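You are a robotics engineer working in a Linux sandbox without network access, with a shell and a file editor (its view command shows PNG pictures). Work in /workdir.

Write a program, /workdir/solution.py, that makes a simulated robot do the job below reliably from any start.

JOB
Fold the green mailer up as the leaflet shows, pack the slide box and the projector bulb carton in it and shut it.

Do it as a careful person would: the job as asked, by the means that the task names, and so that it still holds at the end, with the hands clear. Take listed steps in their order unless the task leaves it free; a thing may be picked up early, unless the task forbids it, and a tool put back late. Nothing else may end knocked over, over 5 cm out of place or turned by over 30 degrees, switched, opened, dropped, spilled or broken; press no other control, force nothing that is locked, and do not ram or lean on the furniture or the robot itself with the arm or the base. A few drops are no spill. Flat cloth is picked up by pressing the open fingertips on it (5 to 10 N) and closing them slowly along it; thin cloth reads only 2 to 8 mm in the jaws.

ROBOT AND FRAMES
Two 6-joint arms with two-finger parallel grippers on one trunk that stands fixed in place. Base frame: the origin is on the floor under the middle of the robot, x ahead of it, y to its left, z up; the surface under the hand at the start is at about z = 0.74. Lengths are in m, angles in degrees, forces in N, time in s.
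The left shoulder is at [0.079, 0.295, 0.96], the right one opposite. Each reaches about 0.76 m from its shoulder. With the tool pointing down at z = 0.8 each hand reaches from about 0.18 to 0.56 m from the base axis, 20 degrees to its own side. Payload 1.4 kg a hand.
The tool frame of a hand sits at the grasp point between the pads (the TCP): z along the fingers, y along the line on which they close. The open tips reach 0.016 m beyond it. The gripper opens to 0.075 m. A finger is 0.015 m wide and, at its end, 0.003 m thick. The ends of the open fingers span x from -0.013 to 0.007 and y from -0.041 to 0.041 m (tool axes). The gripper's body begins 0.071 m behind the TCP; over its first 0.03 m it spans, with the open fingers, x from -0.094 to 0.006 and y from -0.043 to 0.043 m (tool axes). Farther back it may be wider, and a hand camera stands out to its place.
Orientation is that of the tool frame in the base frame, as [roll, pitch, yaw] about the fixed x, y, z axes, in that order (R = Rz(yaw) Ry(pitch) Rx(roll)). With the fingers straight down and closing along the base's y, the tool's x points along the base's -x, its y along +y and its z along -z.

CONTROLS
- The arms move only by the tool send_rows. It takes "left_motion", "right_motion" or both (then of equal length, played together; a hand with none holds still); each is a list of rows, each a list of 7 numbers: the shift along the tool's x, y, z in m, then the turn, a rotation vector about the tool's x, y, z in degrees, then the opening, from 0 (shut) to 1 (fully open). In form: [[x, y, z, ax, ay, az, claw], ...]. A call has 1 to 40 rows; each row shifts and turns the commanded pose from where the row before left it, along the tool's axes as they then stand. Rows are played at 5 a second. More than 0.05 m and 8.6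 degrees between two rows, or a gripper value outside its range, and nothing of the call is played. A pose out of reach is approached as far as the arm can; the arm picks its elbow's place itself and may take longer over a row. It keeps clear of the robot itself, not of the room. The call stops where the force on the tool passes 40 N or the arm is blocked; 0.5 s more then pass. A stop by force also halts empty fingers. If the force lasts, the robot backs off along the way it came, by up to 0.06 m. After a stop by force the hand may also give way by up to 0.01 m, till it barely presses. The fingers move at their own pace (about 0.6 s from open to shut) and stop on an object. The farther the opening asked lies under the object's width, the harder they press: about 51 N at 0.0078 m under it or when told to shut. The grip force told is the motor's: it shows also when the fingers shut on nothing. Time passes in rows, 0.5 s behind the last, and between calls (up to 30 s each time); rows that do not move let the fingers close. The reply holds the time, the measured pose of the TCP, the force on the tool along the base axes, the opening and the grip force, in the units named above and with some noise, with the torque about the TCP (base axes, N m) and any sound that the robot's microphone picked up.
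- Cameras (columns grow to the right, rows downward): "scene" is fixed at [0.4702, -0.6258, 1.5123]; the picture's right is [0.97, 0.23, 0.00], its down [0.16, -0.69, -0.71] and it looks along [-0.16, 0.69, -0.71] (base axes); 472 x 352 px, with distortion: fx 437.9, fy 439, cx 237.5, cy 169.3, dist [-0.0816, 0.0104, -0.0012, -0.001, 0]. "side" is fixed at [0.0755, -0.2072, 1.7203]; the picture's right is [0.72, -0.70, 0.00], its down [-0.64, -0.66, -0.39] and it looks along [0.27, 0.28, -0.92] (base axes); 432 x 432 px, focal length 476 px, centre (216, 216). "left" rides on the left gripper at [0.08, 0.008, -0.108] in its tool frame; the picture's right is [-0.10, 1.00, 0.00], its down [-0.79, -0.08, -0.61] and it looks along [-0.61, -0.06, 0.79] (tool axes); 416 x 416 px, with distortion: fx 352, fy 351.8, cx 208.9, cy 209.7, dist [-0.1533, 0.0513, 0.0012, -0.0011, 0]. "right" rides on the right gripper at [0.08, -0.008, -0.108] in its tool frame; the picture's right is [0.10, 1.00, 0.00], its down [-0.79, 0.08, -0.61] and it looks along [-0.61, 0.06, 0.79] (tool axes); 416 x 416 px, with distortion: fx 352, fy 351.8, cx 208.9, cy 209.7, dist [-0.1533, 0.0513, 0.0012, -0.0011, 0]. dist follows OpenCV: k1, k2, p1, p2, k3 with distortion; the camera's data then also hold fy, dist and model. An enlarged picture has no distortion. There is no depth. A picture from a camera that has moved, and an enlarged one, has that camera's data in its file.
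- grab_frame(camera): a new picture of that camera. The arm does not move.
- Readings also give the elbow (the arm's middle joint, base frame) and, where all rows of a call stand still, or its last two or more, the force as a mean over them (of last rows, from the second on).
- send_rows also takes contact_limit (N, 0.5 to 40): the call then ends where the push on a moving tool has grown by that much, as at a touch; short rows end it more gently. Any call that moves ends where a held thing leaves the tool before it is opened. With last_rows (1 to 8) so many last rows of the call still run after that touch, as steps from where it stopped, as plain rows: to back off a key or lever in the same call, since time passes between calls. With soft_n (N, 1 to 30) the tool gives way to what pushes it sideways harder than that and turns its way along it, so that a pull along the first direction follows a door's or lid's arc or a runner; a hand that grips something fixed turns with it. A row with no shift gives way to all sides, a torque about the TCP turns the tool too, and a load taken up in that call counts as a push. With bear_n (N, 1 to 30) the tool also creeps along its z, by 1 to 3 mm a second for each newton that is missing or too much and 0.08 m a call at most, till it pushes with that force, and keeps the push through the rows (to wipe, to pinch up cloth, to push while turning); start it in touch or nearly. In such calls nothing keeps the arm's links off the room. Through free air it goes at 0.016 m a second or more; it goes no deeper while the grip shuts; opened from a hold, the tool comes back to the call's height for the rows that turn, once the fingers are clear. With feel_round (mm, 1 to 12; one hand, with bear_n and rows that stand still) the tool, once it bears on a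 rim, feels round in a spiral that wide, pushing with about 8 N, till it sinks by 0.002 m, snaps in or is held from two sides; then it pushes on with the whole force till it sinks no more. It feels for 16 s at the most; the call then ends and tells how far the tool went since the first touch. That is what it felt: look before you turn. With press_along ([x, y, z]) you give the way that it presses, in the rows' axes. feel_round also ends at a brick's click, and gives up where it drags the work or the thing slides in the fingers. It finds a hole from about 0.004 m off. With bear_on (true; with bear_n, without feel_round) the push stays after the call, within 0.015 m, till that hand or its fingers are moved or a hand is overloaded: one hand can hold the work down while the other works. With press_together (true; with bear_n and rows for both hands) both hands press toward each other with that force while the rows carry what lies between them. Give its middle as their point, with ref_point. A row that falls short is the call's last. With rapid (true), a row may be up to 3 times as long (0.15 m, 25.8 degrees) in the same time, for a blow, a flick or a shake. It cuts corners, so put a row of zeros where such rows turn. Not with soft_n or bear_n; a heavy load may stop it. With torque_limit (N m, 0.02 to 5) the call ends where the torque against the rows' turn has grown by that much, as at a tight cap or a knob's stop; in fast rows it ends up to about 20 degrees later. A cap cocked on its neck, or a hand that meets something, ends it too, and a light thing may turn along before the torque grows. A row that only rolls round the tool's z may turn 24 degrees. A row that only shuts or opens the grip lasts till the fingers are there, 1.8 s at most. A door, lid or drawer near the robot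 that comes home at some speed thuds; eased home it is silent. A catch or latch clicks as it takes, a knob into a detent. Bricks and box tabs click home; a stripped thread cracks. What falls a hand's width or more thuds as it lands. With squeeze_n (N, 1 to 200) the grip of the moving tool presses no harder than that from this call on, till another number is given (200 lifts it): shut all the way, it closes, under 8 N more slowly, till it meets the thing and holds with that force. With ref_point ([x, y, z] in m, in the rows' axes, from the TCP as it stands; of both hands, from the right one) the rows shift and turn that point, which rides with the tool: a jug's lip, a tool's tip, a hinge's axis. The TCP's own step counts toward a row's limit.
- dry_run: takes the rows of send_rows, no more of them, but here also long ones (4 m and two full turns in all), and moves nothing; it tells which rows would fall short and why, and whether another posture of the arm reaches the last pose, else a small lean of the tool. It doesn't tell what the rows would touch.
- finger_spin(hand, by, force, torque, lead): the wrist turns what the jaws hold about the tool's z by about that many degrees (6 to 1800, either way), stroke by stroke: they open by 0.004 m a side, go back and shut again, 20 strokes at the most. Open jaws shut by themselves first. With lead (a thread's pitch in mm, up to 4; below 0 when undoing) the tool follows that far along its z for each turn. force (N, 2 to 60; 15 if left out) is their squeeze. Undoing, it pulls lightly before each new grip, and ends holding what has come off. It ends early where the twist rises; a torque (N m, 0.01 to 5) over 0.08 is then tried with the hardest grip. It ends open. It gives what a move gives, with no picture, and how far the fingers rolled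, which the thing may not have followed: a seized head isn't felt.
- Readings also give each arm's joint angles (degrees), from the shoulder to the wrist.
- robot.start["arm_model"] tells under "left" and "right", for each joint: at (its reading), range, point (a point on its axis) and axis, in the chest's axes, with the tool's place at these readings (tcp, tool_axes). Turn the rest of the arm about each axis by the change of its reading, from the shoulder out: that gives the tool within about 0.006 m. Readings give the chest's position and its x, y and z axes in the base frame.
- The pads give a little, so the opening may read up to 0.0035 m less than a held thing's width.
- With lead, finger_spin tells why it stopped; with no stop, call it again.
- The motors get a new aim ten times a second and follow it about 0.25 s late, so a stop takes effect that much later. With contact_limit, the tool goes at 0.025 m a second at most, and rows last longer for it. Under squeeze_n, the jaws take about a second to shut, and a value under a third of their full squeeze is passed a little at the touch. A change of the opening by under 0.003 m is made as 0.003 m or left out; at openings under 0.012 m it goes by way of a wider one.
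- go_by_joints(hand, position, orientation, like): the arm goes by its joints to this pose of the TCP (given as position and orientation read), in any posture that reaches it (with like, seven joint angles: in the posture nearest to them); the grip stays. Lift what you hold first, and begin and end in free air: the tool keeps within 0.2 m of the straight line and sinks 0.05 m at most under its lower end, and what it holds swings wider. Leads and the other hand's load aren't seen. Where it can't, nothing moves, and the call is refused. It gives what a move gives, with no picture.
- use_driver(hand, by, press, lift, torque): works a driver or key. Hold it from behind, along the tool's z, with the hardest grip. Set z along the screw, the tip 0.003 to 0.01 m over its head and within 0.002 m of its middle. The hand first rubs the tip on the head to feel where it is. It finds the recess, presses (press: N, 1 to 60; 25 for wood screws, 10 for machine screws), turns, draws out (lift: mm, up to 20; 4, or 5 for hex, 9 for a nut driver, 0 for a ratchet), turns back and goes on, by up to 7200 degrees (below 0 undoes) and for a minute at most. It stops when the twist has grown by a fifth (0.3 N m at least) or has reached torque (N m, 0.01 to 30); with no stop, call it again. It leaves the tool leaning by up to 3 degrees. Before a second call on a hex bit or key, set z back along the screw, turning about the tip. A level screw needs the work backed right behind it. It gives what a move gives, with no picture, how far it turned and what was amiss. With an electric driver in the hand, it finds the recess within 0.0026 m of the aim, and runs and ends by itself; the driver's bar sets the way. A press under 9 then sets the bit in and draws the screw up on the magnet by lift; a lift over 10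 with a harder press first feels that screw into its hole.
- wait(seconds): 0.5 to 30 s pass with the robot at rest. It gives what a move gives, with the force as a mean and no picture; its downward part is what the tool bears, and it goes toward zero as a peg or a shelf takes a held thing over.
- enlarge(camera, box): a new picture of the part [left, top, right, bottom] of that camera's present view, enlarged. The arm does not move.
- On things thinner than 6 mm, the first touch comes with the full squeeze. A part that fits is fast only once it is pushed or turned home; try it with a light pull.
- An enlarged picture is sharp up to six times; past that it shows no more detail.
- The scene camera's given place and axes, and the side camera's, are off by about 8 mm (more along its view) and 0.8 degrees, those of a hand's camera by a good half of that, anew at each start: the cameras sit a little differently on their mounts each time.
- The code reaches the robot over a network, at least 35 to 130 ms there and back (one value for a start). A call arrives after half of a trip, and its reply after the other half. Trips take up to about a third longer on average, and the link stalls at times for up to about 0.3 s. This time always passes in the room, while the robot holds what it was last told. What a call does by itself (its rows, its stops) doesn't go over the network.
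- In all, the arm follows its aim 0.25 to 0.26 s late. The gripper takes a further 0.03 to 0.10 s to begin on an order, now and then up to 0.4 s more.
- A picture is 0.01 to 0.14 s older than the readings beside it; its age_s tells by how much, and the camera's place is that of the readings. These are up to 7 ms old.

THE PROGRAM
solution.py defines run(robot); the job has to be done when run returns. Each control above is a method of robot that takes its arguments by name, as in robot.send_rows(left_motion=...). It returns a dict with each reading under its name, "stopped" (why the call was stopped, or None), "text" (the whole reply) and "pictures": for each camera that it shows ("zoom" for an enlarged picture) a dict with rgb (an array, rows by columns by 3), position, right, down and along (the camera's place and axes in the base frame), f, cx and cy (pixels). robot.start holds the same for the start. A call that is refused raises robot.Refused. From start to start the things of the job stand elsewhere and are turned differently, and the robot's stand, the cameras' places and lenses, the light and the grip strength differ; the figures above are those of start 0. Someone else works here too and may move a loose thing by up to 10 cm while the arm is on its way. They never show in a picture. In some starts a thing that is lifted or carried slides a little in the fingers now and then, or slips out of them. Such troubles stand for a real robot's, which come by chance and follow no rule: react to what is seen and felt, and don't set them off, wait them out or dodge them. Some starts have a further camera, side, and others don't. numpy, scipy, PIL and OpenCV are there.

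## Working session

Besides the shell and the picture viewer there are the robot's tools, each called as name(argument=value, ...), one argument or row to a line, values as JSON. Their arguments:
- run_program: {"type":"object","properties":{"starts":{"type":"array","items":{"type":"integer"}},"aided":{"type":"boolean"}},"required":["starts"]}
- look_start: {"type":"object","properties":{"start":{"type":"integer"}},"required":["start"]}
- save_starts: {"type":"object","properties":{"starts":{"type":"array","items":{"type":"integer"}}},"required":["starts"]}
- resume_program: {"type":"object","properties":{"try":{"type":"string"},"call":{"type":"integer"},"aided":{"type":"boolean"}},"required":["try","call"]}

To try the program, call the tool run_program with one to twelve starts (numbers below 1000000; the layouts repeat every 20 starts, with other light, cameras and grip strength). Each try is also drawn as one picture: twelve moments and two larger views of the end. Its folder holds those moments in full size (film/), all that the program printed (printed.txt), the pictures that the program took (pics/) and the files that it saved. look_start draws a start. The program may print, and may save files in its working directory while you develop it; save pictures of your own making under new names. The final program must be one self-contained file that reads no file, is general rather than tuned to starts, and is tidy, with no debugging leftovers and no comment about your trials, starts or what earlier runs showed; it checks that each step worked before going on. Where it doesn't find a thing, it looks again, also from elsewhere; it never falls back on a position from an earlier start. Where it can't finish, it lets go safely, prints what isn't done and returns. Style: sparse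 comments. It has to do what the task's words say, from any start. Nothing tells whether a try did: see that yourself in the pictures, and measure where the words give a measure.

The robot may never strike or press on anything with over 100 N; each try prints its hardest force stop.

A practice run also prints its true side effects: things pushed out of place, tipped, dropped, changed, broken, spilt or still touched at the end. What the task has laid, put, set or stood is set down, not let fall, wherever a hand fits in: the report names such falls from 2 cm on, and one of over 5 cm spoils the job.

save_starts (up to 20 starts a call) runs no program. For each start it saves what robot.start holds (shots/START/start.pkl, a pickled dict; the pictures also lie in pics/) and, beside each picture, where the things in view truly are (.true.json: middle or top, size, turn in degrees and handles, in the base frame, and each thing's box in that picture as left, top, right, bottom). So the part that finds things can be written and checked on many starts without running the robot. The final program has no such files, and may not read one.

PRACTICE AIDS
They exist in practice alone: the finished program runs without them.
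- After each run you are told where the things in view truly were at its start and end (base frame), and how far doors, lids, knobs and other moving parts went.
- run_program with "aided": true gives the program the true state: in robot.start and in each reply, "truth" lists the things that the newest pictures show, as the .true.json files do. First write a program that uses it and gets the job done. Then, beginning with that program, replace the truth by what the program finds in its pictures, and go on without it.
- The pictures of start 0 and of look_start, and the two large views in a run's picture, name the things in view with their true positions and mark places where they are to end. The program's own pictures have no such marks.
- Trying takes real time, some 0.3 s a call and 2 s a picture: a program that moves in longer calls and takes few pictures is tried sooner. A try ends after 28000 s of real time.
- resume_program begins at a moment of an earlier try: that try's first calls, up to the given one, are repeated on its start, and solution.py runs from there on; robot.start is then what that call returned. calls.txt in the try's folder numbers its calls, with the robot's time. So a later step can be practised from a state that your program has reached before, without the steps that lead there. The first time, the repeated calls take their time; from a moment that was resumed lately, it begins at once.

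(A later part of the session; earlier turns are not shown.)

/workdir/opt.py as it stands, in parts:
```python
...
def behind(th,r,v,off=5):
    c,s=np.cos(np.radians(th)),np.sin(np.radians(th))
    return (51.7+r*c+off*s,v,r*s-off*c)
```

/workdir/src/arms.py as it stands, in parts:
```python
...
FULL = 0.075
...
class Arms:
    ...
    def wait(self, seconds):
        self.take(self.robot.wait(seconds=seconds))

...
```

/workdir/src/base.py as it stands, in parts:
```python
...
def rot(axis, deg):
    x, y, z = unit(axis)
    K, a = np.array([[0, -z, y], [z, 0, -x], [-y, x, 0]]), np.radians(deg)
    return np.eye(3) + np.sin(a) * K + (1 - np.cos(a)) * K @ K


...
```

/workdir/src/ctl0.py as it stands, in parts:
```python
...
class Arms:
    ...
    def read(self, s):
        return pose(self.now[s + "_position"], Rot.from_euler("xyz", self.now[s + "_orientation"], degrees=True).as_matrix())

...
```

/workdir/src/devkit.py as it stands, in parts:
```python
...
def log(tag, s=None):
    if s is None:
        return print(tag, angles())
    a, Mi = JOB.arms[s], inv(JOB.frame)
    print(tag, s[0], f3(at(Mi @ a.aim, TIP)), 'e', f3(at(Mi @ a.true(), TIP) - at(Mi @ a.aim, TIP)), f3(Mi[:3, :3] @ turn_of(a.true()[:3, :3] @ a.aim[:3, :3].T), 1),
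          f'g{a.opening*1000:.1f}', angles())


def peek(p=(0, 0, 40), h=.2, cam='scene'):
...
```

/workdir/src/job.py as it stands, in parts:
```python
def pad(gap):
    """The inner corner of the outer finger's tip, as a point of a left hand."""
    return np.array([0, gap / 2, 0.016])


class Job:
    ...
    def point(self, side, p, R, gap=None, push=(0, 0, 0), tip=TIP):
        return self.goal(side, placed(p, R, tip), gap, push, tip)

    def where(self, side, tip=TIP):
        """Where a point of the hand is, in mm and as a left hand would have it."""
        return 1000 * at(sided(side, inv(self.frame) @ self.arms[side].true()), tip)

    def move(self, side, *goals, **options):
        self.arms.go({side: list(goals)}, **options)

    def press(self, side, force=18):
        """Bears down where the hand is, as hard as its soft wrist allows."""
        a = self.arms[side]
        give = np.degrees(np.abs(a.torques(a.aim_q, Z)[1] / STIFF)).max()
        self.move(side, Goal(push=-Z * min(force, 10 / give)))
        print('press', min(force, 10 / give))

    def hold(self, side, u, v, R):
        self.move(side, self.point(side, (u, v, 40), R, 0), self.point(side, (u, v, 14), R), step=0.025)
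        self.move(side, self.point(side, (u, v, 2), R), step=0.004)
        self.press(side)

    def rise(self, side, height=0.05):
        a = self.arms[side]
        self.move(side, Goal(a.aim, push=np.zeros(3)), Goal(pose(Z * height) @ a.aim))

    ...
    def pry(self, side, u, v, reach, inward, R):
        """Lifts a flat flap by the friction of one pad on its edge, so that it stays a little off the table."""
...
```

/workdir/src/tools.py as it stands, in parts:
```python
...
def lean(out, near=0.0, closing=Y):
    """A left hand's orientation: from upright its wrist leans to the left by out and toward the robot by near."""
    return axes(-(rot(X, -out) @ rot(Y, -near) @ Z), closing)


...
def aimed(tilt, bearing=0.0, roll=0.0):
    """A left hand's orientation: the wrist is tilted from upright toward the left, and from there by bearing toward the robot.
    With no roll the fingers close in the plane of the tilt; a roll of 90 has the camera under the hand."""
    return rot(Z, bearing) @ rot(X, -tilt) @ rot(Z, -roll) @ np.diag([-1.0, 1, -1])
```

```bash
cd /workdir; ls; ls src; wc -l src/*; cat src/base.py src/model.py
```

```text
b.sh
cal1.py
cal2.py
cal3.py
clr.py
d1.py
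d2.py
d3.py
dev.py
dry1.py
dry2.py
dry3.py
dry4.py
exp.py
fr1.py
fr2.py
g1.py
lay.py
mont.py
opt.py
pics
plot.py
pre.py
runs
shots
show.sh
solution.py
src
start0
t1.py
v
aid.py
arms.py
base.py
cam0.py
ctl0.py
devkit.py
job.py
model.py
tools.py
   23 src/aid.py
  114 src/arms.py
  101 src/base.py
   20 src/cam0.py
   72 src/ctl0.py
   91 src/devkit.py
  155 src/job.py
   45 src/model.py
   27 src/tools.py
  648 total
import time

import cv2
import numpy as np
from scipy.optimize import least_squares
from scipy.spatial.transform import Rotation as Rot

X, Y, Z = np.eye(3)
SIDES = ("left", "right")


def unit(v):
    v = np.asarray(v, float)
    return v / np.sqrt(v @ v)


def rot(axis, deg):
    x, y, z = unit(axis)
    K, a = np.array([[0, -z, y], [z, 0, -x], [-y, x, 0]]), np.radians(deg)
    return np.eye(3) + np.sin(a) * K + (1 - np.cos(a)) * K @ K


def pose(p=(0, 0, 0), R=np.eye(3)):
    T = np.eye(4)
    T[:3, :3], T[:3, 3] = R, p
    return T


def inv(T):
    return pose(-T[:3, :3].T @ T[:3, 3], T[:3, :3].T)


def at(T, p):
    return np.asarray(p, float) @ T[:3, :3].T + T[:3, 3]


def about(point, axis, deg):
    R = rot(axis, deg)
    return pose(point - R @ np.asarray(point, float), R)


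def turn_of(R):
    return Rot.from_matrix(R).as_rotvec(degrees=True)


def axes(z, y):
    """Tool orientation with the fingers along z, closing as nearly along y as they can."""
    z = unit(z)
    x = unit(np.cross(y, z))
    return np.column_stack([x, np.cross(z, x), z])


def blend(A, B, s):
    R = A[:3, :3] @ Rot.from_rotvec(s * turn_of(A[:3, :3].T @ B[:3, :3]), degrees=True).as_matrix()
    return pose(A[:3, 3] + s * (B[:3, 3] - A[:3, 3]), R)


def swing(a, b, axis):
    """The angle about axis that takes a toward b."""
    return np.degrees(np.arctan2(np.cross(a, b) @ axis, a @ b - (a @ axis) * (b @ axis)))


class Kin:
    """One arm's kinematics in the base frame."""

    def __init__(self, model, chest):
        use = [0, 1, 3, 4, 5, 6]
        self.q0 = np.array(model["at"])[use]
        self.lo, self.hi = np.array(model["range"])[use].T
        self.point = p = np.array(model["point"])[use] + chest
        self.axis = a = np.array([unit(model["axis"][i]) for i in use])
        self.tool = pose(np.add(model["tcp"], chest), Rot.from_matrix(np.array(model["tool_axes"]).T).as_matrix())
        self.wrist = p[5] + (p[4] - p[5]) @ a[5] * a[5]

    def chain(self, q):
        """The tool's pose, and each joint's place and axis."""
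        R, t, points, spins = np.eye(3), np.zeros(3), [], []
        for a, p, d in zip(self.axis, self.point, q - self.q0):
            points.append(R @ p + t)
            spins.append(R @ a)
            J = rot(a, d)
            R, t = R @ J, t + R @ (p - J @ p)
        return pose(t, R) @ self.tool, np.array(points), np.array(spins)

    def solve(self, T):
        """Joint angles for the pose T, and the degrees to spare at the tightest joint (below 0: out of reach)."""
        p, a, w = self.point, self.axis, self.wrist
        D = T @ inv(self.tool)
        pan = swing(w - p[0], at(D, w) - p[0], a[0])
        D = about(p[0], a[0], -pan) @ D
        roll = D[:3, :3] @ a[5]
        bend = np.degrees(np.arccos(np.clip(roll @ a[1], -1, 1)) - np.arccos(a[5] @ a[1])) * np.sign(np.cross(a[1], a[5]) @ a[4])
        pitch = swing(rot(a[4], bend) @ a[5], roll, a[1])
        spin = swing(a[4], (rot(a[1], pitch) @ rot(a[4], bend)).T @ D[:3, :3] @ a[4], a[5])
        upper, fore = p[2] - p[1], p[3] - p[2]
        span = at(D, w) - rot(a[1], pitch) @ (w - p[3]) - p[1]
        cosine = (span @ span - upper @ upper - fore @ fore) / (2 * np.linalg.norm(upper) * np.linalg.norm(fore))
        elbow = np.degrees(np.arccos(np.clip(cosine, -1, 1))) - swing(upper, fore, a[1])
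        lift = swing(upper + rot(a[1], elbow) @ fore, span, a[1])
        q = (self.q0 + [pan, lift, elbow, pitch - lift - elbow, bend, spin] + 180) % 360 - 180
        return q, min((q - self.lo).min(), (self.hi - q).min(), 200 * (0.99 - cosine))


def mm(*v):
    return np.array(v, float) / 1000


HALF = 0.0015


def blank():
    """The mailer's panels as name: (parent, hinge point, hinge axis, outline). Its x points to the lid, its y to the left."""
    def both(*half):
        return mm(*half, *[(u, -v) for u, v in half[::-1]])

    panels = {
        "base": (None, None, None, both((-51.7, 83.3), (51.7, 83.3))),
        "front": ("base", mm(-51.7, 0, 0), Y, both((-106.3, 0.1), (-109.2, 7.1), (-116.3, 10), (-116.3, 80), (-51.7, 80))),
        "back": ("base", mm(51.7, 0, 0), -Y, both((51.7, 80), (116.7, 80))),
        "lid": ("back", mm(116.7, 0, 0), -Y, both((116.7, 72), (216.5, 72))),
        "tuck": ("lid", mm(216.5, 0, 0), -Y, both((216.5, 67.5), (254.6, 67.5), (264.6, 64.8), (271.9, 57.5), (274.6, 47.5))),
    }
    ear = [(54.8, 80), (54.8, 123.6), (58.5, 127.2), (98.7, 127.2), (113, 101.7), (113.5, 80)]
    wing = [(119.5, 72), (122, 84.3), (126.8, 96.5), (134, 106.6), (145.4, 116.7), (161.6, 128), (190, 128), (208.5, 72)]
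    for side, s in (("left", 1), ("right", -1)):
        for name, parent, hinge, outline in (
                ("front ear", "front", 80, [(-u, v) for u, v in ear]),
                ("back ear", "back", 80, ear),
                ("wing", "lid", 72, wing),
                ("outer", "base", 83.3, [(-53, 83.3), (-53, 148.3), (53, 148.3), (53, 83.3)]),
                ("top", side + " outer", 148.3, [(-48.8, 148.3), (-48.7, 155.3), (48.7, 155.3), (48.8, 148.3)]),
                ("inner", side + " top", 155.3, [(-48.7, 155.3), (-46, 218.3), (46, 218.3), (48.7, 155.3)])):
            panels[side + " " + name] = (parent, mm(0, s * hinge, 0), s * X, mm(*outline) * [1, s])
    return panels


PANELS = blank()
CREASES = list(PANELS)[1:]


def panel_poses(frame, angle):
    out = {"base": frame}
    for name in CREASES:
        parent, point, axis, _ = PANELS[name]
        out[name] = out[parent] @ about(point, axis, angle[name]) if angle.get(name) else out[parent]
    return out
```

```bash
cd /workdir; cat src/arms.py src/tools.py src/cam0.py src/devkit.py
```

```text
STIFF = np.array([80.0, 80, 80, 10, 10, 10])
FLEX = np.array([0, 0.01, 0.16, 0.33, 0, 0])
SLACK = np.array([0.13, 0.36, 0.16, 0.2, 0.23, 0.17])
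FULL = 0.075
TIP = mm(0, 0, 16)


class Trouble(Exception):
    pass


class Arm:
    """One arm: turns true poses into commands, and readings into true poses."""

    def __init__(self, side, start):
        self.side = side
        self.kin = Kin(start["arm_model"][side], np.array(start["chest position"]))
        self.offset, self.mount, self.push = np.zeros(6), np.eye(4), np.zeros(3)
        self.update(start)
        self.gap = self.opening
        self.resync()

    def resync(self):
        self.push, self.way, self.trim = np.zeros(3), np.zeros(6), np.zeros(6)
        self.cmd, self.aim = self.read, self.true()
        self.aim_q = self.kin.solve(self.aim)[0]

    def update(self, reply):
        s = self.side
        self.read = pose(reply[s + "_position"], Rot.from_euler("xyz", reply[s + "_orientation"], degrees=True).as_matrix())
        self.q = self.kin.solve(self.read)[0]
        self.force = np.array(reply.get(s + "_mean force", reply[s + "_contact_force"]))
        self.opening = reply[s + "_finger_gap"]

    def torques(self, q, push):
        """Joint torques from the arm's weight, and from a push at the fingertips."""
        F, p, a = self.kin.chain(q)
        centres = np.array([p[0], (p[1] + p[2]) / 2, (p[2] + p[3]) / 2, p[4], p[5], at(F, [-0.04, 0, -0.08])])
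        weights = 9.81 * np.array([0, 1.2, 1.0, 0.5, 0.4, 0.7])
        moment = np.cumsum((weights[:, None] * centres)[::-1], 0)[::-1] - np.cumsum(weights[::-1])[::-1, None] * p
        return (a * np.cross(moment, -Z)).sum(1), np.cross(a, at(F, [0, 0, 0.012]) - p) @ push

    def true_q(self):
        return self.q + self.offset + FLEX * np.subtract(*self.torques(self.q, self.push))

    def true(self):
        return self.kin.chain(self.true_q())[0]

    def row(self, T, gap, push):
        """The row that takes the tool to the true pose T, where it pushes with that force."""
        q, spare = self.kin.solve(T)
        if spare < 0:
            raise Trouble(f"the {self.side} hand cannot reach {T[:3, 3].round(3)} ({q.round()})")
        self.way = np.clip(self.way + (q - self.aim_q) / 0.08, -1, 1)
        weight, load = self.torques(q, push)
        cmd = self.kin.chain(q - self.offset - FLEX * (weight - load) + np.degrees(load / STIFF) + SLACK * self.way + self.trim)[0]
        D = inv(self.cmd) @ cmd
        self.aim, self.aim_q, self.gap, self.push, self.cmd = T, q, gap, push, cmd
        return [*map(float, D[:3, 3]), *map(float, turn_of(D[:3, :3])), float(np.clip(gap / FULL, 0, 1))]


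class Goal:
    """A tool pose, an opening and a push; what is None stays. The point tip of the tool goes there in a line."""

    def __init__(self, T=None, gap=None, push=None, tip=TIP):
        self.T, self.gap, self.push, self.tip = T, gap, push, tip


class Arms:
    def __init__(self, robot):
        self.robot, self.now = robot, robot.start
        self.arm = {s: Arm(s, robot.start) for s in SIDES}

    def __getitem__(self, side):
        return self.arm[side]

    def take(self, reply):
        self.now = reply
        for a in self.arm.values():
            a.update(reply)

    def wait(self, seconds):
        self.take(self.robot.wait(seconds=seconds))

    def go(self, paths, step=0.03, turn=7.5, rest=0, **options):
        """Moves the hands through their lists of goals, in step with each other."""
        paths = {s: p if isinstance(p, list) else [p] for s, p in paths.items()}
        rows = {s: [] for s in paths}
        for k in range(max(map(len, paths.values()))):
            legs, n = {}, 1
            for s, path in paths.items():
                a, g = self[s], path[k] if k < len(path) else Goal()
                A, B = a.aim @ pose(g.tip), (a.aim if g.T is None else g.T) @ pose(g.tip)
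                legs[s] = (A, B, pose(-g.tip), np.r_[a.gap, a.push],
                           np.r_[a.gap if g.gap is None else g.gap, a.push if g.push is None else g.push])
                n = max(n, np.linalg.norm(B[:3, 3] - A[:3, 3]) / step, np.linalg.norm(turn_of(A[:3, :3].T @ B[:3, :3])) / turn,
                        np.linalg.norm(legs[s][4][1:] - a.push) / 5)
            for f in np.linspace(0, 1, int(np.ceil(n - 1e-6)) + 1)[1:]:
                for s, (A, B, back, old, new) in legs.items():
                    mix = old + f * (new - old)
                    rows[s].append(self[s].row(blend(A, B, f) @ back, mix[0], mix[1:]))
        for r in rows.values():
            r += [[0.0] * 6 + r[-1][6:]] * rest
        if any(np.linalg.norm(r[:3]) > 0.049 or np.linalg.norm(r[3:6]) > 8.5 for rs in rows.values() for r in rs):
            options["rapid"] = True
        for i in range(0, len(next(iter(rows.values()))), 40):
            self.take(self.robot.send_rows(**{s + "_motion": r[i:i + 40] for s, r in rows.items()}, **options))
            short = [line for line in self.now["text"].split("\n") if "short" in line]
            if short or self.now["stopped"]:
                for s in rows:
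                    self[s].resync()
                raise Trouble(f"a move ended early: {self.now['stopped'] or short[0]}")


MIRROR = np.diag([1.0, -1, 1, 1])


def other(side):
    return SIDES[1 - SIDES.index(side)]


def lean(out, near=0.0, closing=Y):
    """A left hand's orientation: from upright its wrist leans to the left by out and toward the robot by near."""
    return axes(-(rot(X, -out) @ rot(Y, -near) @ Z), closing)


def placed(p, R, tip=TIP):
    """The tool pose that has its point tip at p, which is in mm."""
    return pose(mm(*p) - R @ tip, R)


def sided(side, T):
    return T if side == "left" else MIRROR @ T @ MIRROR


def aimed(tilt, bearing=0.0, roll=0.0):
    """A left hand's orientation: the wrist is tilted from upright toward the left, and from there by bearing toward the robot.
    With no roll the fingers close in the plane of the tilt; a roll of 90 has the camera under the hand."""
    return rot(Z, bearing) @ rot(X, -tilt) @ rot(Z, -roll) @ np.diag([-1.0, 1, -1])


def project(cam, P):
    d = np.asarray(P, float) - cam["position"]
    z = d @ cam["along"]
    x, y = d @ cam["right"] / z, d @ cam["down"] / z
    if "dist" in cam:
        k1, k2, p1, p2, k3 = cam["dist"]
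        r2 = x * x + y * y
        g = 1 + r2 * (k1 + r2 * (k2 + r2 * k3))
        x, y = x * g + 2 * p1 * x * y + p2 * (r2 + 2 * x * x), y * g + p1 * (r2 + 2 * y * y) + 2 * p2 * x * y
    return np.stack([cam["cx"] + cam["f"] * x, cam["cy"] + cam.get("fy", cam["f"]) * y], -1)


def zoom(robot, name, P, half):
    cam = robot.start["pictures"].get(name) or CAMS[name]
    u, v = project(cam, P)
    r = cam["f"] * half / ((np.asarray(P) - cam["position"]) @ cam["along"])
    h, w = cam["rgb"].shape[:2]
    return robot.enlarge(camera=name, box=[int(max(0, u - r)), int(max(0, v - r)), int(min(w, u + r)), int(min(h, v + r))])


import pickle, glob, os
CAL = {18: {'left': [0.81, 0.56, -1.57, 1.56, 4.57, -1.37], 'right': [1.22, -0.5, -0.09, -1.26, 1.27, -0.28]},
       15: {'left': [-0.53, -0.36, -0.32, -1.53, -0.05, -1.85], 'right': [-0.09, -0.51, 0.12, -3.15, -1.98, -2.06]}}


class Counted:
    def __init__(self, robot, n=0):
        self.robot, self.n, self.start, self.Refused, self.truth, self.time = robot, n, robot.start, robot.Refused, robot.start.get('truth', []), robot.start['time']

    def __getattr__(self, name):
        def call(**k):
            self.n += 1
            r = getattr(self.robot, name)(**k)
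            self.truth, self.time = r.get('truth', self.truth), r.get('time', self.time)
            return r
        return call


def nick(n):
    n = n.replace("green mailer", "").replace("wall", "").replace("flap", "").strip()
    return "".join(w[0].upper() if w in ("left", "right") else w[:2] for w in n.split())


def true_frame():
    for t in RB.truth:
        if t["name"] == "green mailer":
            return pose([*t["centre"][:2], 0.7415], rot(Z, (t["yaw"] + 180) % 180 - 90))


def angles():
    s = " ".join(f"{nick(t['name'])}={t['now']:.0f}" for t in sorted(RB.truth, key=lambda t: t["name"]) if "now" in t and t["name"].startswith("green") and abs(t["now"]) > 0.6)
    m = [t for t in RB.truth if t["name"] == "green mailer"]
    return s + (f" | {m[0]['centre']} y{(m[0]['yaw']+180)%180-90:.0f} t{m[0]['tilt']}" if m else "")


def f3(v, k=1000):
    return "[" + " ".join(f"{x*k:.0f}" for x in v) + "]"


def log(tag, s=None):
    if s is None:
        return print(tag, angles())
    a, Mi = JOB.arms[s], inv(JOB.frame)
    print(tag, s[0], f3(at(Mi @ a.aim, TIP)), 'e', f3(at(Mi @ a.true(), TIP) - at(Mi @ a.aim, TIP)), f3(Mi[:3, :3] @ turn_of(a.true()[:3, :3] @ a.aim[:3, :3].T), 1),
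          f'g{a.opening*1000:.1f}', angles())


def peek(p=(0, 0, 40), h=.2, cam='scene'):
    c = CAMS[cam]
    P = at(JOB.frame, np.array(p) / 1000)
    u, v = project(c, P)
    r = c["f"] * h / ((P - c["position"]) @ c["along"])
    H, W = c["rgb"].shape[:2]
    return RB.enlarge(camera=cam, box=[int(max(0, u - r)), int(max(0, v - r)), int(min(W, u + r)), int(min(H, v + r))])


def save(name):
    arms = JOB.arms
    arms.wait(0.5)
    robot, now, jr = arms.robot, arms.now, JOB.robot
    arms.robot = JOB.robot = arms.now = None
    pickle.dump((RB.n, RB.time, name, CAMS, {k: v for k, v in JOB.__dict__.items() if k != 'arms'},
                 {s: {k: v for k, v in arms[s].__dict__.items() if k != 'kin'} for s in SIDES}, MODEL), open(f'ck_{name}.pkl', 'wb'))
    arms.robot, arms.now, JOB.robot = robot, now, jr
    print(f'== {name} done at call {RB.n}, t={RB.time:.0f}')


def begin(robot, cls):
    """Returns the name of the last stage that is done."""
    global RB, JOB, CAMS, MODEL
    done = None
    if robot.start['time'] > 0:
        best = None
        for f in sorted(glob.glob('/workdir/runs/*/ck_*.pkl'), reverse=True):
            ck = pickle.load(open(f, 'rb'))
            if abs(ck[1] - robot.start['time']) < 0.02 and all(np.abs(ck[5][s]['read'][:3, 3] - robot.start[s + '_position']).max() < 5e-4 for s in SIDES):
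                best = ck
                break
        n, _, done, CAMS, job, arms, MODEL = best
        robot.start['arm_model'] = MODEL
        RB = Counted(robot, n)
        JOB = cls(RB)
        JOB.__dict__.update({k: v for k, v in job.items() if k != 'robot'})
        for s in SIDES:
            JOB.arms[s].__dict__.update(arms[s])
    else:
        RB, CAMS, MODEL = Counted(robot), robot.start['pictures'], robot.start['arm_model']
        JOB = cls(RB)
    return done
```

```bash
cd /workdir; cat src/job.py; cat b.sh show.sh; cat clr.py opt.py
```

```text
def pad(gap):
    """The inner corner of the outer finger's tip, as a point of a left hand."""
    return np.array([0, gap / 2, 0.016])


class Job:
    def __init__(self, robot):
        self.robot, self.arms = robot, Arms(robot)
        self.frame = np.eye(4)
        self.angle = dict.fromkeys(CREASES, 0.0)

    def goal(self, side, T, gap=None, push=(0, 0, 0), tip=TIP):
        """A goal given for the left hand in the mailer's frame; the right hand takes its mirror image."""
        flip = np.array([1, 1 if side == "left" else -1, 1])
        return Goal(self.frame @ sided(side, T), gap, self.frame[:3, :3] @ (flip * push), flip * tip)

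    def point(self, side, p, R, gap=None, push=(0, 0, 0), tip=TIP):
        return self.goal(side, placed(p, R, tip), gap, push, tip)

    def where(self, side, tip=TIP):
        """Where a point of the hand is, in mm and as a left hand would have it."""
        return 1000 * at(sided(side, inv(self.frame) @ self.arms[side].true()), tip)

    def move(self, side, *goals, **options):
        self.arms.go({side: list(goals)}, **options)

    def press(self, side, force=18):
        """Bears down where the hand is, as hard as its soft wrist allows."""
        a = self.arms[side]
        give = np.degrees(np.abs(a.torques(a.aim_q, Z)[1] / STIFF)).max()
        self.move(side, Goal(push=-Z * min(force, 10 / give)))
        print('press', min(force, 10 / give))

    def hold(self, side, u, v, R):
        self.move(side, self.point(side, (u, v, 40), R, 0), self.point(side, (u, v, 14), R), step=0.025)
        self.move(side, self.point(side, (u, v, 2), R), step=0.004)
        self.press(side)

    def rise(self, side, height=0.05):
        a = self.arms[side]
        self.move(side, Goal(a.aim, push=np.zeros(3)), Goal(pose(Z * height) @ a.aim))

    def drag(self, side, target):
        R, a = lean(0), self.arms[side]
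        self.move(side, self.point(side, (0, 0, 60), R, FULL))
        self.move(side, self.point(side, (0, 0, 2), R), self.point(side, (0, 0, 2), R, push=(0, 0, -7)), step=0.015)
        want = target @ inv(self.frame) @ a.true()
        goal = target @ inv(self.frame) @ a.aim
        for _ in range(3):
            self.move(side, Goal(goal), step=0.015, turn=4)
            miss = (want - a.true())[:3, 3] * [1, 1, 0]
            if np.linalg.norm(miss) < 0.004:
                break
            goal = pose(miss) @ goal
        self.move(side, Goal(pose((a.true() - a.aim)[:3, 3] * [1, 1, 0]) @ a.aim))
        self.rise(side)

    def pry(self, side, u, v, reach, inward, R):
        """Lifts a flat flap by the friction of one pad on its edge, so that it stays a little off the table."""
        edge, inward, tip = np.array([u, v, 0.0]), np.array(inward, float), pad(FULL)
        start = edge - 8 * inward
        self.move(side, self.point(side, start + 30 * Z, R, FULL, tip=tip))
        self.move(side, self.point(side, start, R, push=-3 * Z, tip=tip), self.point(side, edge, R, push=5 * inward - 3 * Z, tip=tip), step=0.005, rest=1)
        log('pry0', side)

        def lifted(degrees):
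            a = np.radians(min(degrees, 28))
            radial, across = inward * np.cos(a) - Z * np.sin(a), inward * np.sin(a) + Z * np.cos(a)
            return self.point(side, edge + reach * (inward - radial), R, push=5 * radial + 0.05 * degrees * across + 0.12 * max(0, degrees - 28) * Z, tip=tip)

        floor = self.where(side, tip)[2]
        self.move(side, *map(lifted, range(0, 29, 2)))
        for more in range(32, 60, 4):
            log('pry1', side)
            if self.where(side, tip)[2] - floor > 0.45 * reach:
                break
            self.move(side, lifted(more))
        self.arms.wait(2)
        self.move(side, self.point(side, start + 25 * Z, R, tip=tip))
        log('pry2', side)

    def survey(self):
        for s in SIDES:
            self.arms[s].offset = np.array(CAL[18][s])
            self.arms[s].resync()
        self.frame = true_frame()

    def see(self):
        peek()
        self.frame = true_frame()

    def square(self):
        self.drag("right", pose([0.30, -0.01, 0.7415]))
        self.see()
        log('dragged')

    def lift_wing(self):
        self.hold("right", 150, 40, lean(30, 8, X))
        self.pry("left", 176, 128, 56, -Y, lean(6, 6))

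    def back_wall(self):
        gap = 0.034

        def grip(wall, lid, wing, v=82, opening=0.0, slant=13):
            P = panel_poses(np.eye(4), {"back": wall, "lid": lid, "left wing": wing})["left wing"]
            return P @ placed((180, v, -1.5 if opening else 0), axes(-(rot(Z, -slant) @ Y), -Z), pad(opening))

        tip, R = pad(gap), lean(55)
        self.move("left", self.point("left", (176, 138, 15), R, gap, tip=tip))
        self.move("left", self.point("left", (176, 136, 2), R, tip=tip), self.point("left", (176, 119, 2), R, tip=tip), step=0.004)
        log('under', 'left')
        self.move("left", self.point("left", (176, 112, 22), lean(70), tip=tip), step=0.004, turn=3)
        log('under2', 'left')
        self.rise("right", 0.04)
        self.hold("right", -42, 30, lean(35, 5, X))
        log('held', 'right')
        self.move("left", self.goal("left", grip(18, 9, 15, 110, gap, 5), tip=tip), self.goal("left", grip(18, 9, 15, 82, gap), tip=tip), step=0.01, turn=4)
        log('in', 'left')
        peek((150, 80, 40))
        self.move("left", self.goal("left", grip(18, 9, 15), 0), rest=5, step=0.004)
        log('pinched', 'left')
        path = [(18, 9, 15), (45, -18, 15), (87, -60, 15), (120, -60, 10), (150, -60, 0)]
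        for a, b in zip(path, path[1:]):
            goals = []
            for k in np.linspace(a, b, 8)[1:]:
                w = np.radians(k[0])
                f = (0.16 * 0.45 * w + 0.14 * min(1, max(0, -k[1] / 25))) / 0.065
                goals.append(self.goal("left", grip(*k), push=f * np.array([-np.sin(w), 0, np.cos(w)])))
            self.move("left", *goals)
            log(str(b), 'left')
        peek()
        self.arms.wait(10)
        log('waited', 'left')
        self.move("left", *[self.goal("left", grip(*k)) for k in np.linspace(path[-1], (86, -35, 10), 10)[1:]])
        log('back', 'left')
        self.move("left", self.goal("left", grip(86, -35, 10), 0.02), self.goal("left", grip(86, -35, 10, 150), 0.02), step=0.015)
        peek()
        log('free', 'left')

    STAGES = "survey square lift_wing back_wall".split()


def run(robot):
    done = begin(robot, Job)
    stages = Job.STAGES[Job.STAGES.index(done) + 1:] if done else Job.STAGES
    try:
        for name in stages:
            getattr(JOB, name)()
            save(name)
    except Trouble as e:
        print("TROUBLE", e)
        peek()
        log('end')
cat src/base.py src/model.py src/arms.py src/tools.py src/cam0.py src/devkit.py src/job.py exp.py > solution.py
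#!/bin/bash
# show.sh cols size n : montage of last n pics of last run
d=$(ls -d runs/* | tail -1); date +%T
python3 mont.py v/a.png $1 $2 $(ls $d/pics/*.png | tail -$3)
import pickle
for f in ('base','model','arms'): exec(open(f'/workdir/src/{f}.py').read())
from scipy.spatial.distance import cdist
st=pickle.load(open('/workdir/shots/18/start.pkl','rb'))
K={s:Kin(st['arm_model'][s],np.array(st['chest position'])) for s in SIDES}
def line(a,b,r,step=8):
    a,b=np.array(a,float),np.array(b,float); n=max(2,int(np.linalg.norm(b-a)/step)+1)
    return np.c_[np.linspace(a,b,n),np.full(n,r)]
import functools
@functools.lru_cache(None)
def hand(gap,sign):
    P={}; f=[]; t0=[]
    for z,x0 in ((15,-5),(10,-11),(4,-17),(-3,-24),(-11,-32),(-20,-41),(-30,-52),(-40,-66),(-52,-96)):
        r=(2.5+.28*(16-z))/2
        for s in (1,-1): (t0 if z>5 else f).append(line([6-r,s*(gap/2+r),z],[x0+r,s*(gap/2+r),z],r))
    P['tip']=np.vstack(t0); P['finger']=np.vstack(f)
    w=max(44,gap/2+27)
    P['rail']=np.vstack([line([-91,y,z],[-1,y,z],7,10) for y in np.linspace(-37,37,7) for z in (-67,-81)]+[line([-91,s*(w-5),-65],[-1,s*(w-5),-65],5,10) for s in (1,-1)])
    P['box']=line([-85,-5,-97],[-85,5,-97],12)
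    P['cyl']=line([-44,0,-100],[-44,0,-170],29,15)
    P['cam']=np.vstack([line([-15,0,-122],[80,8*sign,-122],6),line([88,8*sign,-121],[88,8*sign,-121],18)])
    return {k:v/1000 for k,v in P.items()}
def body(s,T,gap):
    k=K[s]; q,m=k.solve(T); F,p,a=k.chain(q)
    P={n:np.c_[at(T,v[:,:3]),v[:,3]] for n,v in hand(round(gap*1000),1 if s=='left' else -1).items()}
    w=at(T,[-.044,0,-.166])
    P['m5']=line(w*1e3,(w+a[4]*.042)*1e3,30,15)/1e3
    P['j4']=line(p[3]*1e3,p[4]*1e3,32,15)/1e3
    P['fore']=line(p[2]*1e3,p[3]*1e3,32,15)/1e3
    return P,q,m
def poly_d(Q,O):
    A,B=O,np.roll(O,-1,0); E=B-A; D=Q[:,None]-A
    t=np.clip((D*E).sum(2)/(E*E).sum(1),0,1); d=np.linalg.norm(D-t[...,None]*E,axis=2).min(1)
    c=((A[:,1]>Q[:,1:])!=(B[:,1]>Q[:,1:]))&(Q[:,:1]<A[:,0]+(Q[:,1:]-A[:,1])*E[:,0]/np.where(E[:,1]==0,1e-12,E[:,1]))
    return np.where(c.sum(1)%2,0,d)
def dists(P,frame,ang):
    out={}; names=list(P); S=np.vstack([P[n] for n in names]); idx=np.cumsum([0]+[len(P[n]) for n in names[:-1]])
    def put(k,d):
        for n,v in zip(names,np.minimum.reduceat(d-S[:,3],idx)): out[n,k]=v*1000
    for k,T in panel_poses(frame,ang).items():
        if abs(T[2,2]-1)<1e-6 and T[2,3]<.742: continue
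        Q=at(inv(T),S[:,:3]); put(k,np.hypot(poly_d(Q[:,:2],PANELS[k][3]),Q[:,2])-HALF)
    put('table',S[:,2]-.743)
    d=np.maximum(np.array([-1,-1,.80])-S[:,:3],S[:,:3]-[.16,1,.89]); put('plate',np.linalg.norm(np.maximum(d,0),axis=1)+np.minimum(d.max(1),0))
    return out
def report(tag,frame,ang,hands,below=12,skip=('tip',)):
    B={}; s=tag
    for side,(T,gap) in hands.items():
        P,q,m=body(side,T,gap); B[side]=P; d=dists(P,frame,ang)
        s+=f" | {side[0]} q{q.round().astype(int).tolist()} sp{m:.0f} "+" ".join(f"{a}/{b.replace('left ','L').replace('right ','R')}:{v:.0f}" for (a,b),v in sorted(d.items(),key=lambda kv:kv[1]) if v<below and a not in skip)
    if len(B)==2:
        d={(i,j):(cdist(a[:,:3],b[:,:3])-a[:,3:]-b[:,3]).min()*1000 for i,a in B['left'].items() for j,b in B['right'].items()}
        k=min(d,key=d.get); s+=f" | LR {k[0]}/{k[1]}:{d[k]:.0f}"
    print(s)
exec(open('/workdir/clr.py').read()); exec(open('/workdir/src/tools.py').read())
from scipy.optimize import minimize
def pad(g): return np.array([0,g/2,.016])
def score(par,p,ang,gap,tip,frames,ok,side='left',full=False):
    R=aimed(*par); worst=1e9; why=None
    for i,M in enumerate(frames):
        T=M@sided(side,placed(p,R,tip))
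        if i==0:
            P,q,m=body(side,T,gap); d=dists(P,M,ang)
            for (a,b),v in d.items():
                if a=='tip' and b!='table' and not b.endswith('wing'): continue
                if a in('finger','tip') and b in ok: v+=ok[b]
                if v<worst: worst,why=v,(a,b)
        else: q,m=K[side].solve(T)
        if m<worst: worst,why=m,('ik',i,q.round().astype(int).tolist())
    return (worst,why) if full else -worst
def best(p,ang,gap,tip,frames,ok,starts,cap=12,side='left'):
    out=[]
    for s in starts:
        f=lambda x:max(score(x,p,ang,gap,tip,frames,ok,side),-cap)+.01*np.abs(x-s).sum()
        r=minimize(f,s,method='Nelder-Mead',options=dict(initial_simplex=np.array(s)+np.r_[[[0,0,0]],np.eye(3)*12],maxfev=90))
        out.append((r.fun,r.x))
    x=min(out,key=lambda o:o[0])[1]; w,why=score(x,p,ang,gap,tip,frames,ok,side,True)
    return f"{x.round().astype(int).tolist()} {w:.0f} {why}"
def behind(th,r,v,off=5):
    c,s=np.cos(np.radians(th)),np.sin(np.radians(th))
    return (51.7+r*c+off*s,v,r*s-off*c)
```

```bash
cd /workdir; ls runs | tail -8; ls runs/033_start18 runs/033_start18/pics; cat runs/031_start18/calls.txt | head -20; ls v; cat mont.py
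```

```text
026_start18
027_start18
028_start18
029_start18
030_start18
031_start18
032_start18
033_start18
runs/033_start18:
calls.txt
ck_back_wall.pkl
ck_lift_wing.pkl
film
film.png
pics
printed.txt
solution.py

runs/033_start18/pics:
038_zoom.json
038_zoom.png
046_zoom.json
046_zoom.png
051_zoom.json
051_zoom.png
1 1.1 s wait
2 5.1 s send_rows
3 7.0 s send_rows
4 9.1 s send_rows
5 10.2 s send_rows
6 11.0 s send_rows
7 12.4 s send_rows
8 12.6 s enlarge
9 13.7 s wait
10 16.8 s send_rows
11 19.3 s send_rows
12 19.5 s enlarge
a.png
b.png
c.txt
cal_011_start15.pkl
cal_011_start18.pkl
dry.pkl
scene.png
side.png
import sys,cv2,numpy as np
def mont(files,out,cols=3,size=None,label=True):
    ims=[cv2.imread(f) if isinstance(f,str) else f for f in files]
    if size:
        ims=[cv2.resize(i,None,fx=size/max(i.shape[:2]),fy=size/max(i.shape[:2]),interpolation=cv2.INTER_CUBIC if size>max(i.shape[:2]) else cv2.INTER_AREA) for i in ims]
    h=max(i.shape[0] for i in ims);w=max(i.shape[1] for i in ims)
    rows=(len(ims)+cols-1)//cols
    M=np.zeros((rows*h,cols*w,3),np.uint8)
    for k,i in enumerate(ims):
        r,c=divmod(k,cols);M[r*h:r*h+i.shape[0],c*w:c*w+i.shape[1]]=i
        if label and isinstance(files[k],str): cv2.putText(M,files[k].split('/')[-1][:-4],(c*w+3,r*h+13),0,.45,(0,255,255),1)
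    cv2.imwrite(out,M)
if __name__=='__main__':
    mont(sys.argv[4:],sys.argv[1],int(sys.argv[2]),int(sys.argv[3]) or None)
```

View /workdir/start0/pics/000_side.png

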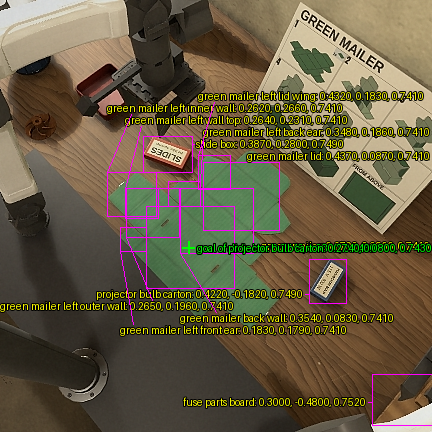

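```bash
cd /workdir; cp src/job.py src/job_old1.py; python3 - <<'E'
s=open('src/job.py').read()
a=s.index("    def hold(self"); b=s.index("    def rise(self")
s=s[:a]+'''    def hold(self, side, u, v, R, gap=0.06):
        self.move(side, self.point(side, (u, v, 40), R, gap), self.point(side, (u, v, 14), R), step=0.025)
        self.move(side, self.point(side, (u, v, 2), R), step=0.004)
        self.press(side)

'''+s[b:]
a=s.index("    def pry(self"); b=s.index("    def survey")
s=s[:a]+'''    def pry(self, side, u, v, reach, inward, R, degrees=30, follow=0.0, force=5.0):
        """Lifts a flat flap by the friction of one pad on its edge, so that it stays a little off the table."""
        edge, inward, tip = np.array([u, v, 0.0]), np.array(inward, float), pad(FULL)
        start = edge - 8 * inward
        self.move(side, self.point(side, start + 30 * Z, R, FULL, tip=tip))
        self.move(side, self.point(side, start, R, push=-3 * Z, tip=tip), self.point(side, edge, R, push=force * inward - 3 * Z, tip=tip), step=0.005, rest=1)
        log('pry0', side)

        def lifted(asked):
            a = min(asked, degrees - 2)
            turn = rot(np.cross(Z, inward), a)
            push = turn @ (force * inward + 0.05 * min(asked, 35) * Z) + 0.12 * (asked - a) * Z
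            return self.point(side, edge + reach * (inward - turn @ inward), rot(np.cross(Z, inward), follow * a) @ R, push=push, tip=tip)

        floor = self.where(side, tip)[2]
        self.move(side, *map(lifted, range(0, degrees - 1, 2)))
        for more in range(degrees + 2, degrees + 30, 4):
            log('pry1', side)
            if self.where(side, tip)[2] - floor > 0.9 * reach * np.sin(np.radians(degrees)):
                break
            self.move(side, lifted(more))
        peek((u, v, 20), 0.12)
        self.arms.wait(2)
        log('pry1b', side)
        here = self.where(side, tip)
        self.move(side, self.point(side, here + 25 * Z, rot(np.cross(Z, inward), follow * degrees) @ R, tip=tip), step=0.01)
        log('pry2', side)

'''+s[b:]
a=s.index("    def lift_wing"); b=s.index("    STAGES")
s=s[:a]+'''    def pry_back(self):
        self.hold("right", -15, 60, lean(35, 0, X))
        self.pry("left", 113.3, 99, 61.6, -X, lean(0, -6, X), 44, 0.5, 4)
        peek((100, 60, 20), 0.15)
        log('pried')

    def raise_back(self):
        gap = 0.06
        tip = pad(gap)
        self.move("left", self.point("left", (105, 165, 60), aimed(40, 5), gap, tip=tip), self.point("left", (105, 150, 25), aimed(72, 5), tip=tip))
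        self.move("left", *[self.point("left", p, aimed(t, 5), tip=tip) for p, t in (((105, 135, 6), 72), ((105, 105, 10), 76), ((105, 66, 15), 80))], step=0.008)
        log('under', 'left')
        peek((100, 60, 20), 0.15)
        for angles in (range(25, 61, 5), range(65, 101, 5)):
            self.move("left", *[self.point("left", behind(1, a, 55, 66, 2), aimed(81, 5, max(0, a - 40)), push=fold_force(1, a, 55), tip=tip) for a in angles])
            log('arc', 'left')
            peek((60, 40, 60), 0.18)
        self.arms.wait(5)
        self.move("left", *[self.point("left", behind(1, a, 55, 66, 2), aimed(81, 5, max(0, a - 40)), tip=tip) for a in (80, 65, 50)])
        self.move("left", self.point("left", behind(1, 50, 55, 150, 2), aimed(81, 5, 10), tip=tip))
        peek((60, 40, 60), 0.18)
        log('out', 'left')

'''+'    STAGES = "survey square pry_back raise_back".split()\n'+s[s.index("\n\ndef run"):]
s=s.replace('''class Job:''','''def behind(end, degrees, r, v, off):
    """The point off mm outside the back wall (end 1) or the front wall (end -1), r from its crease."""
    c, s = np.cos(np.radians(degrees)), np.sin(np.radians(degrees))
    return np.array([end * (51.7 + r * c + off * s), v, r * s - off * c])


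def fold_force(end, degrees, r):
    a = np.radians(degrees)
    return 72 * a / r * np.array([-end * np.sin(a), 0, np.cos(a)])


class Job:''')
open('src/job.py','w').write(s)
E
sh b.sh
```

```text
(no output)
```

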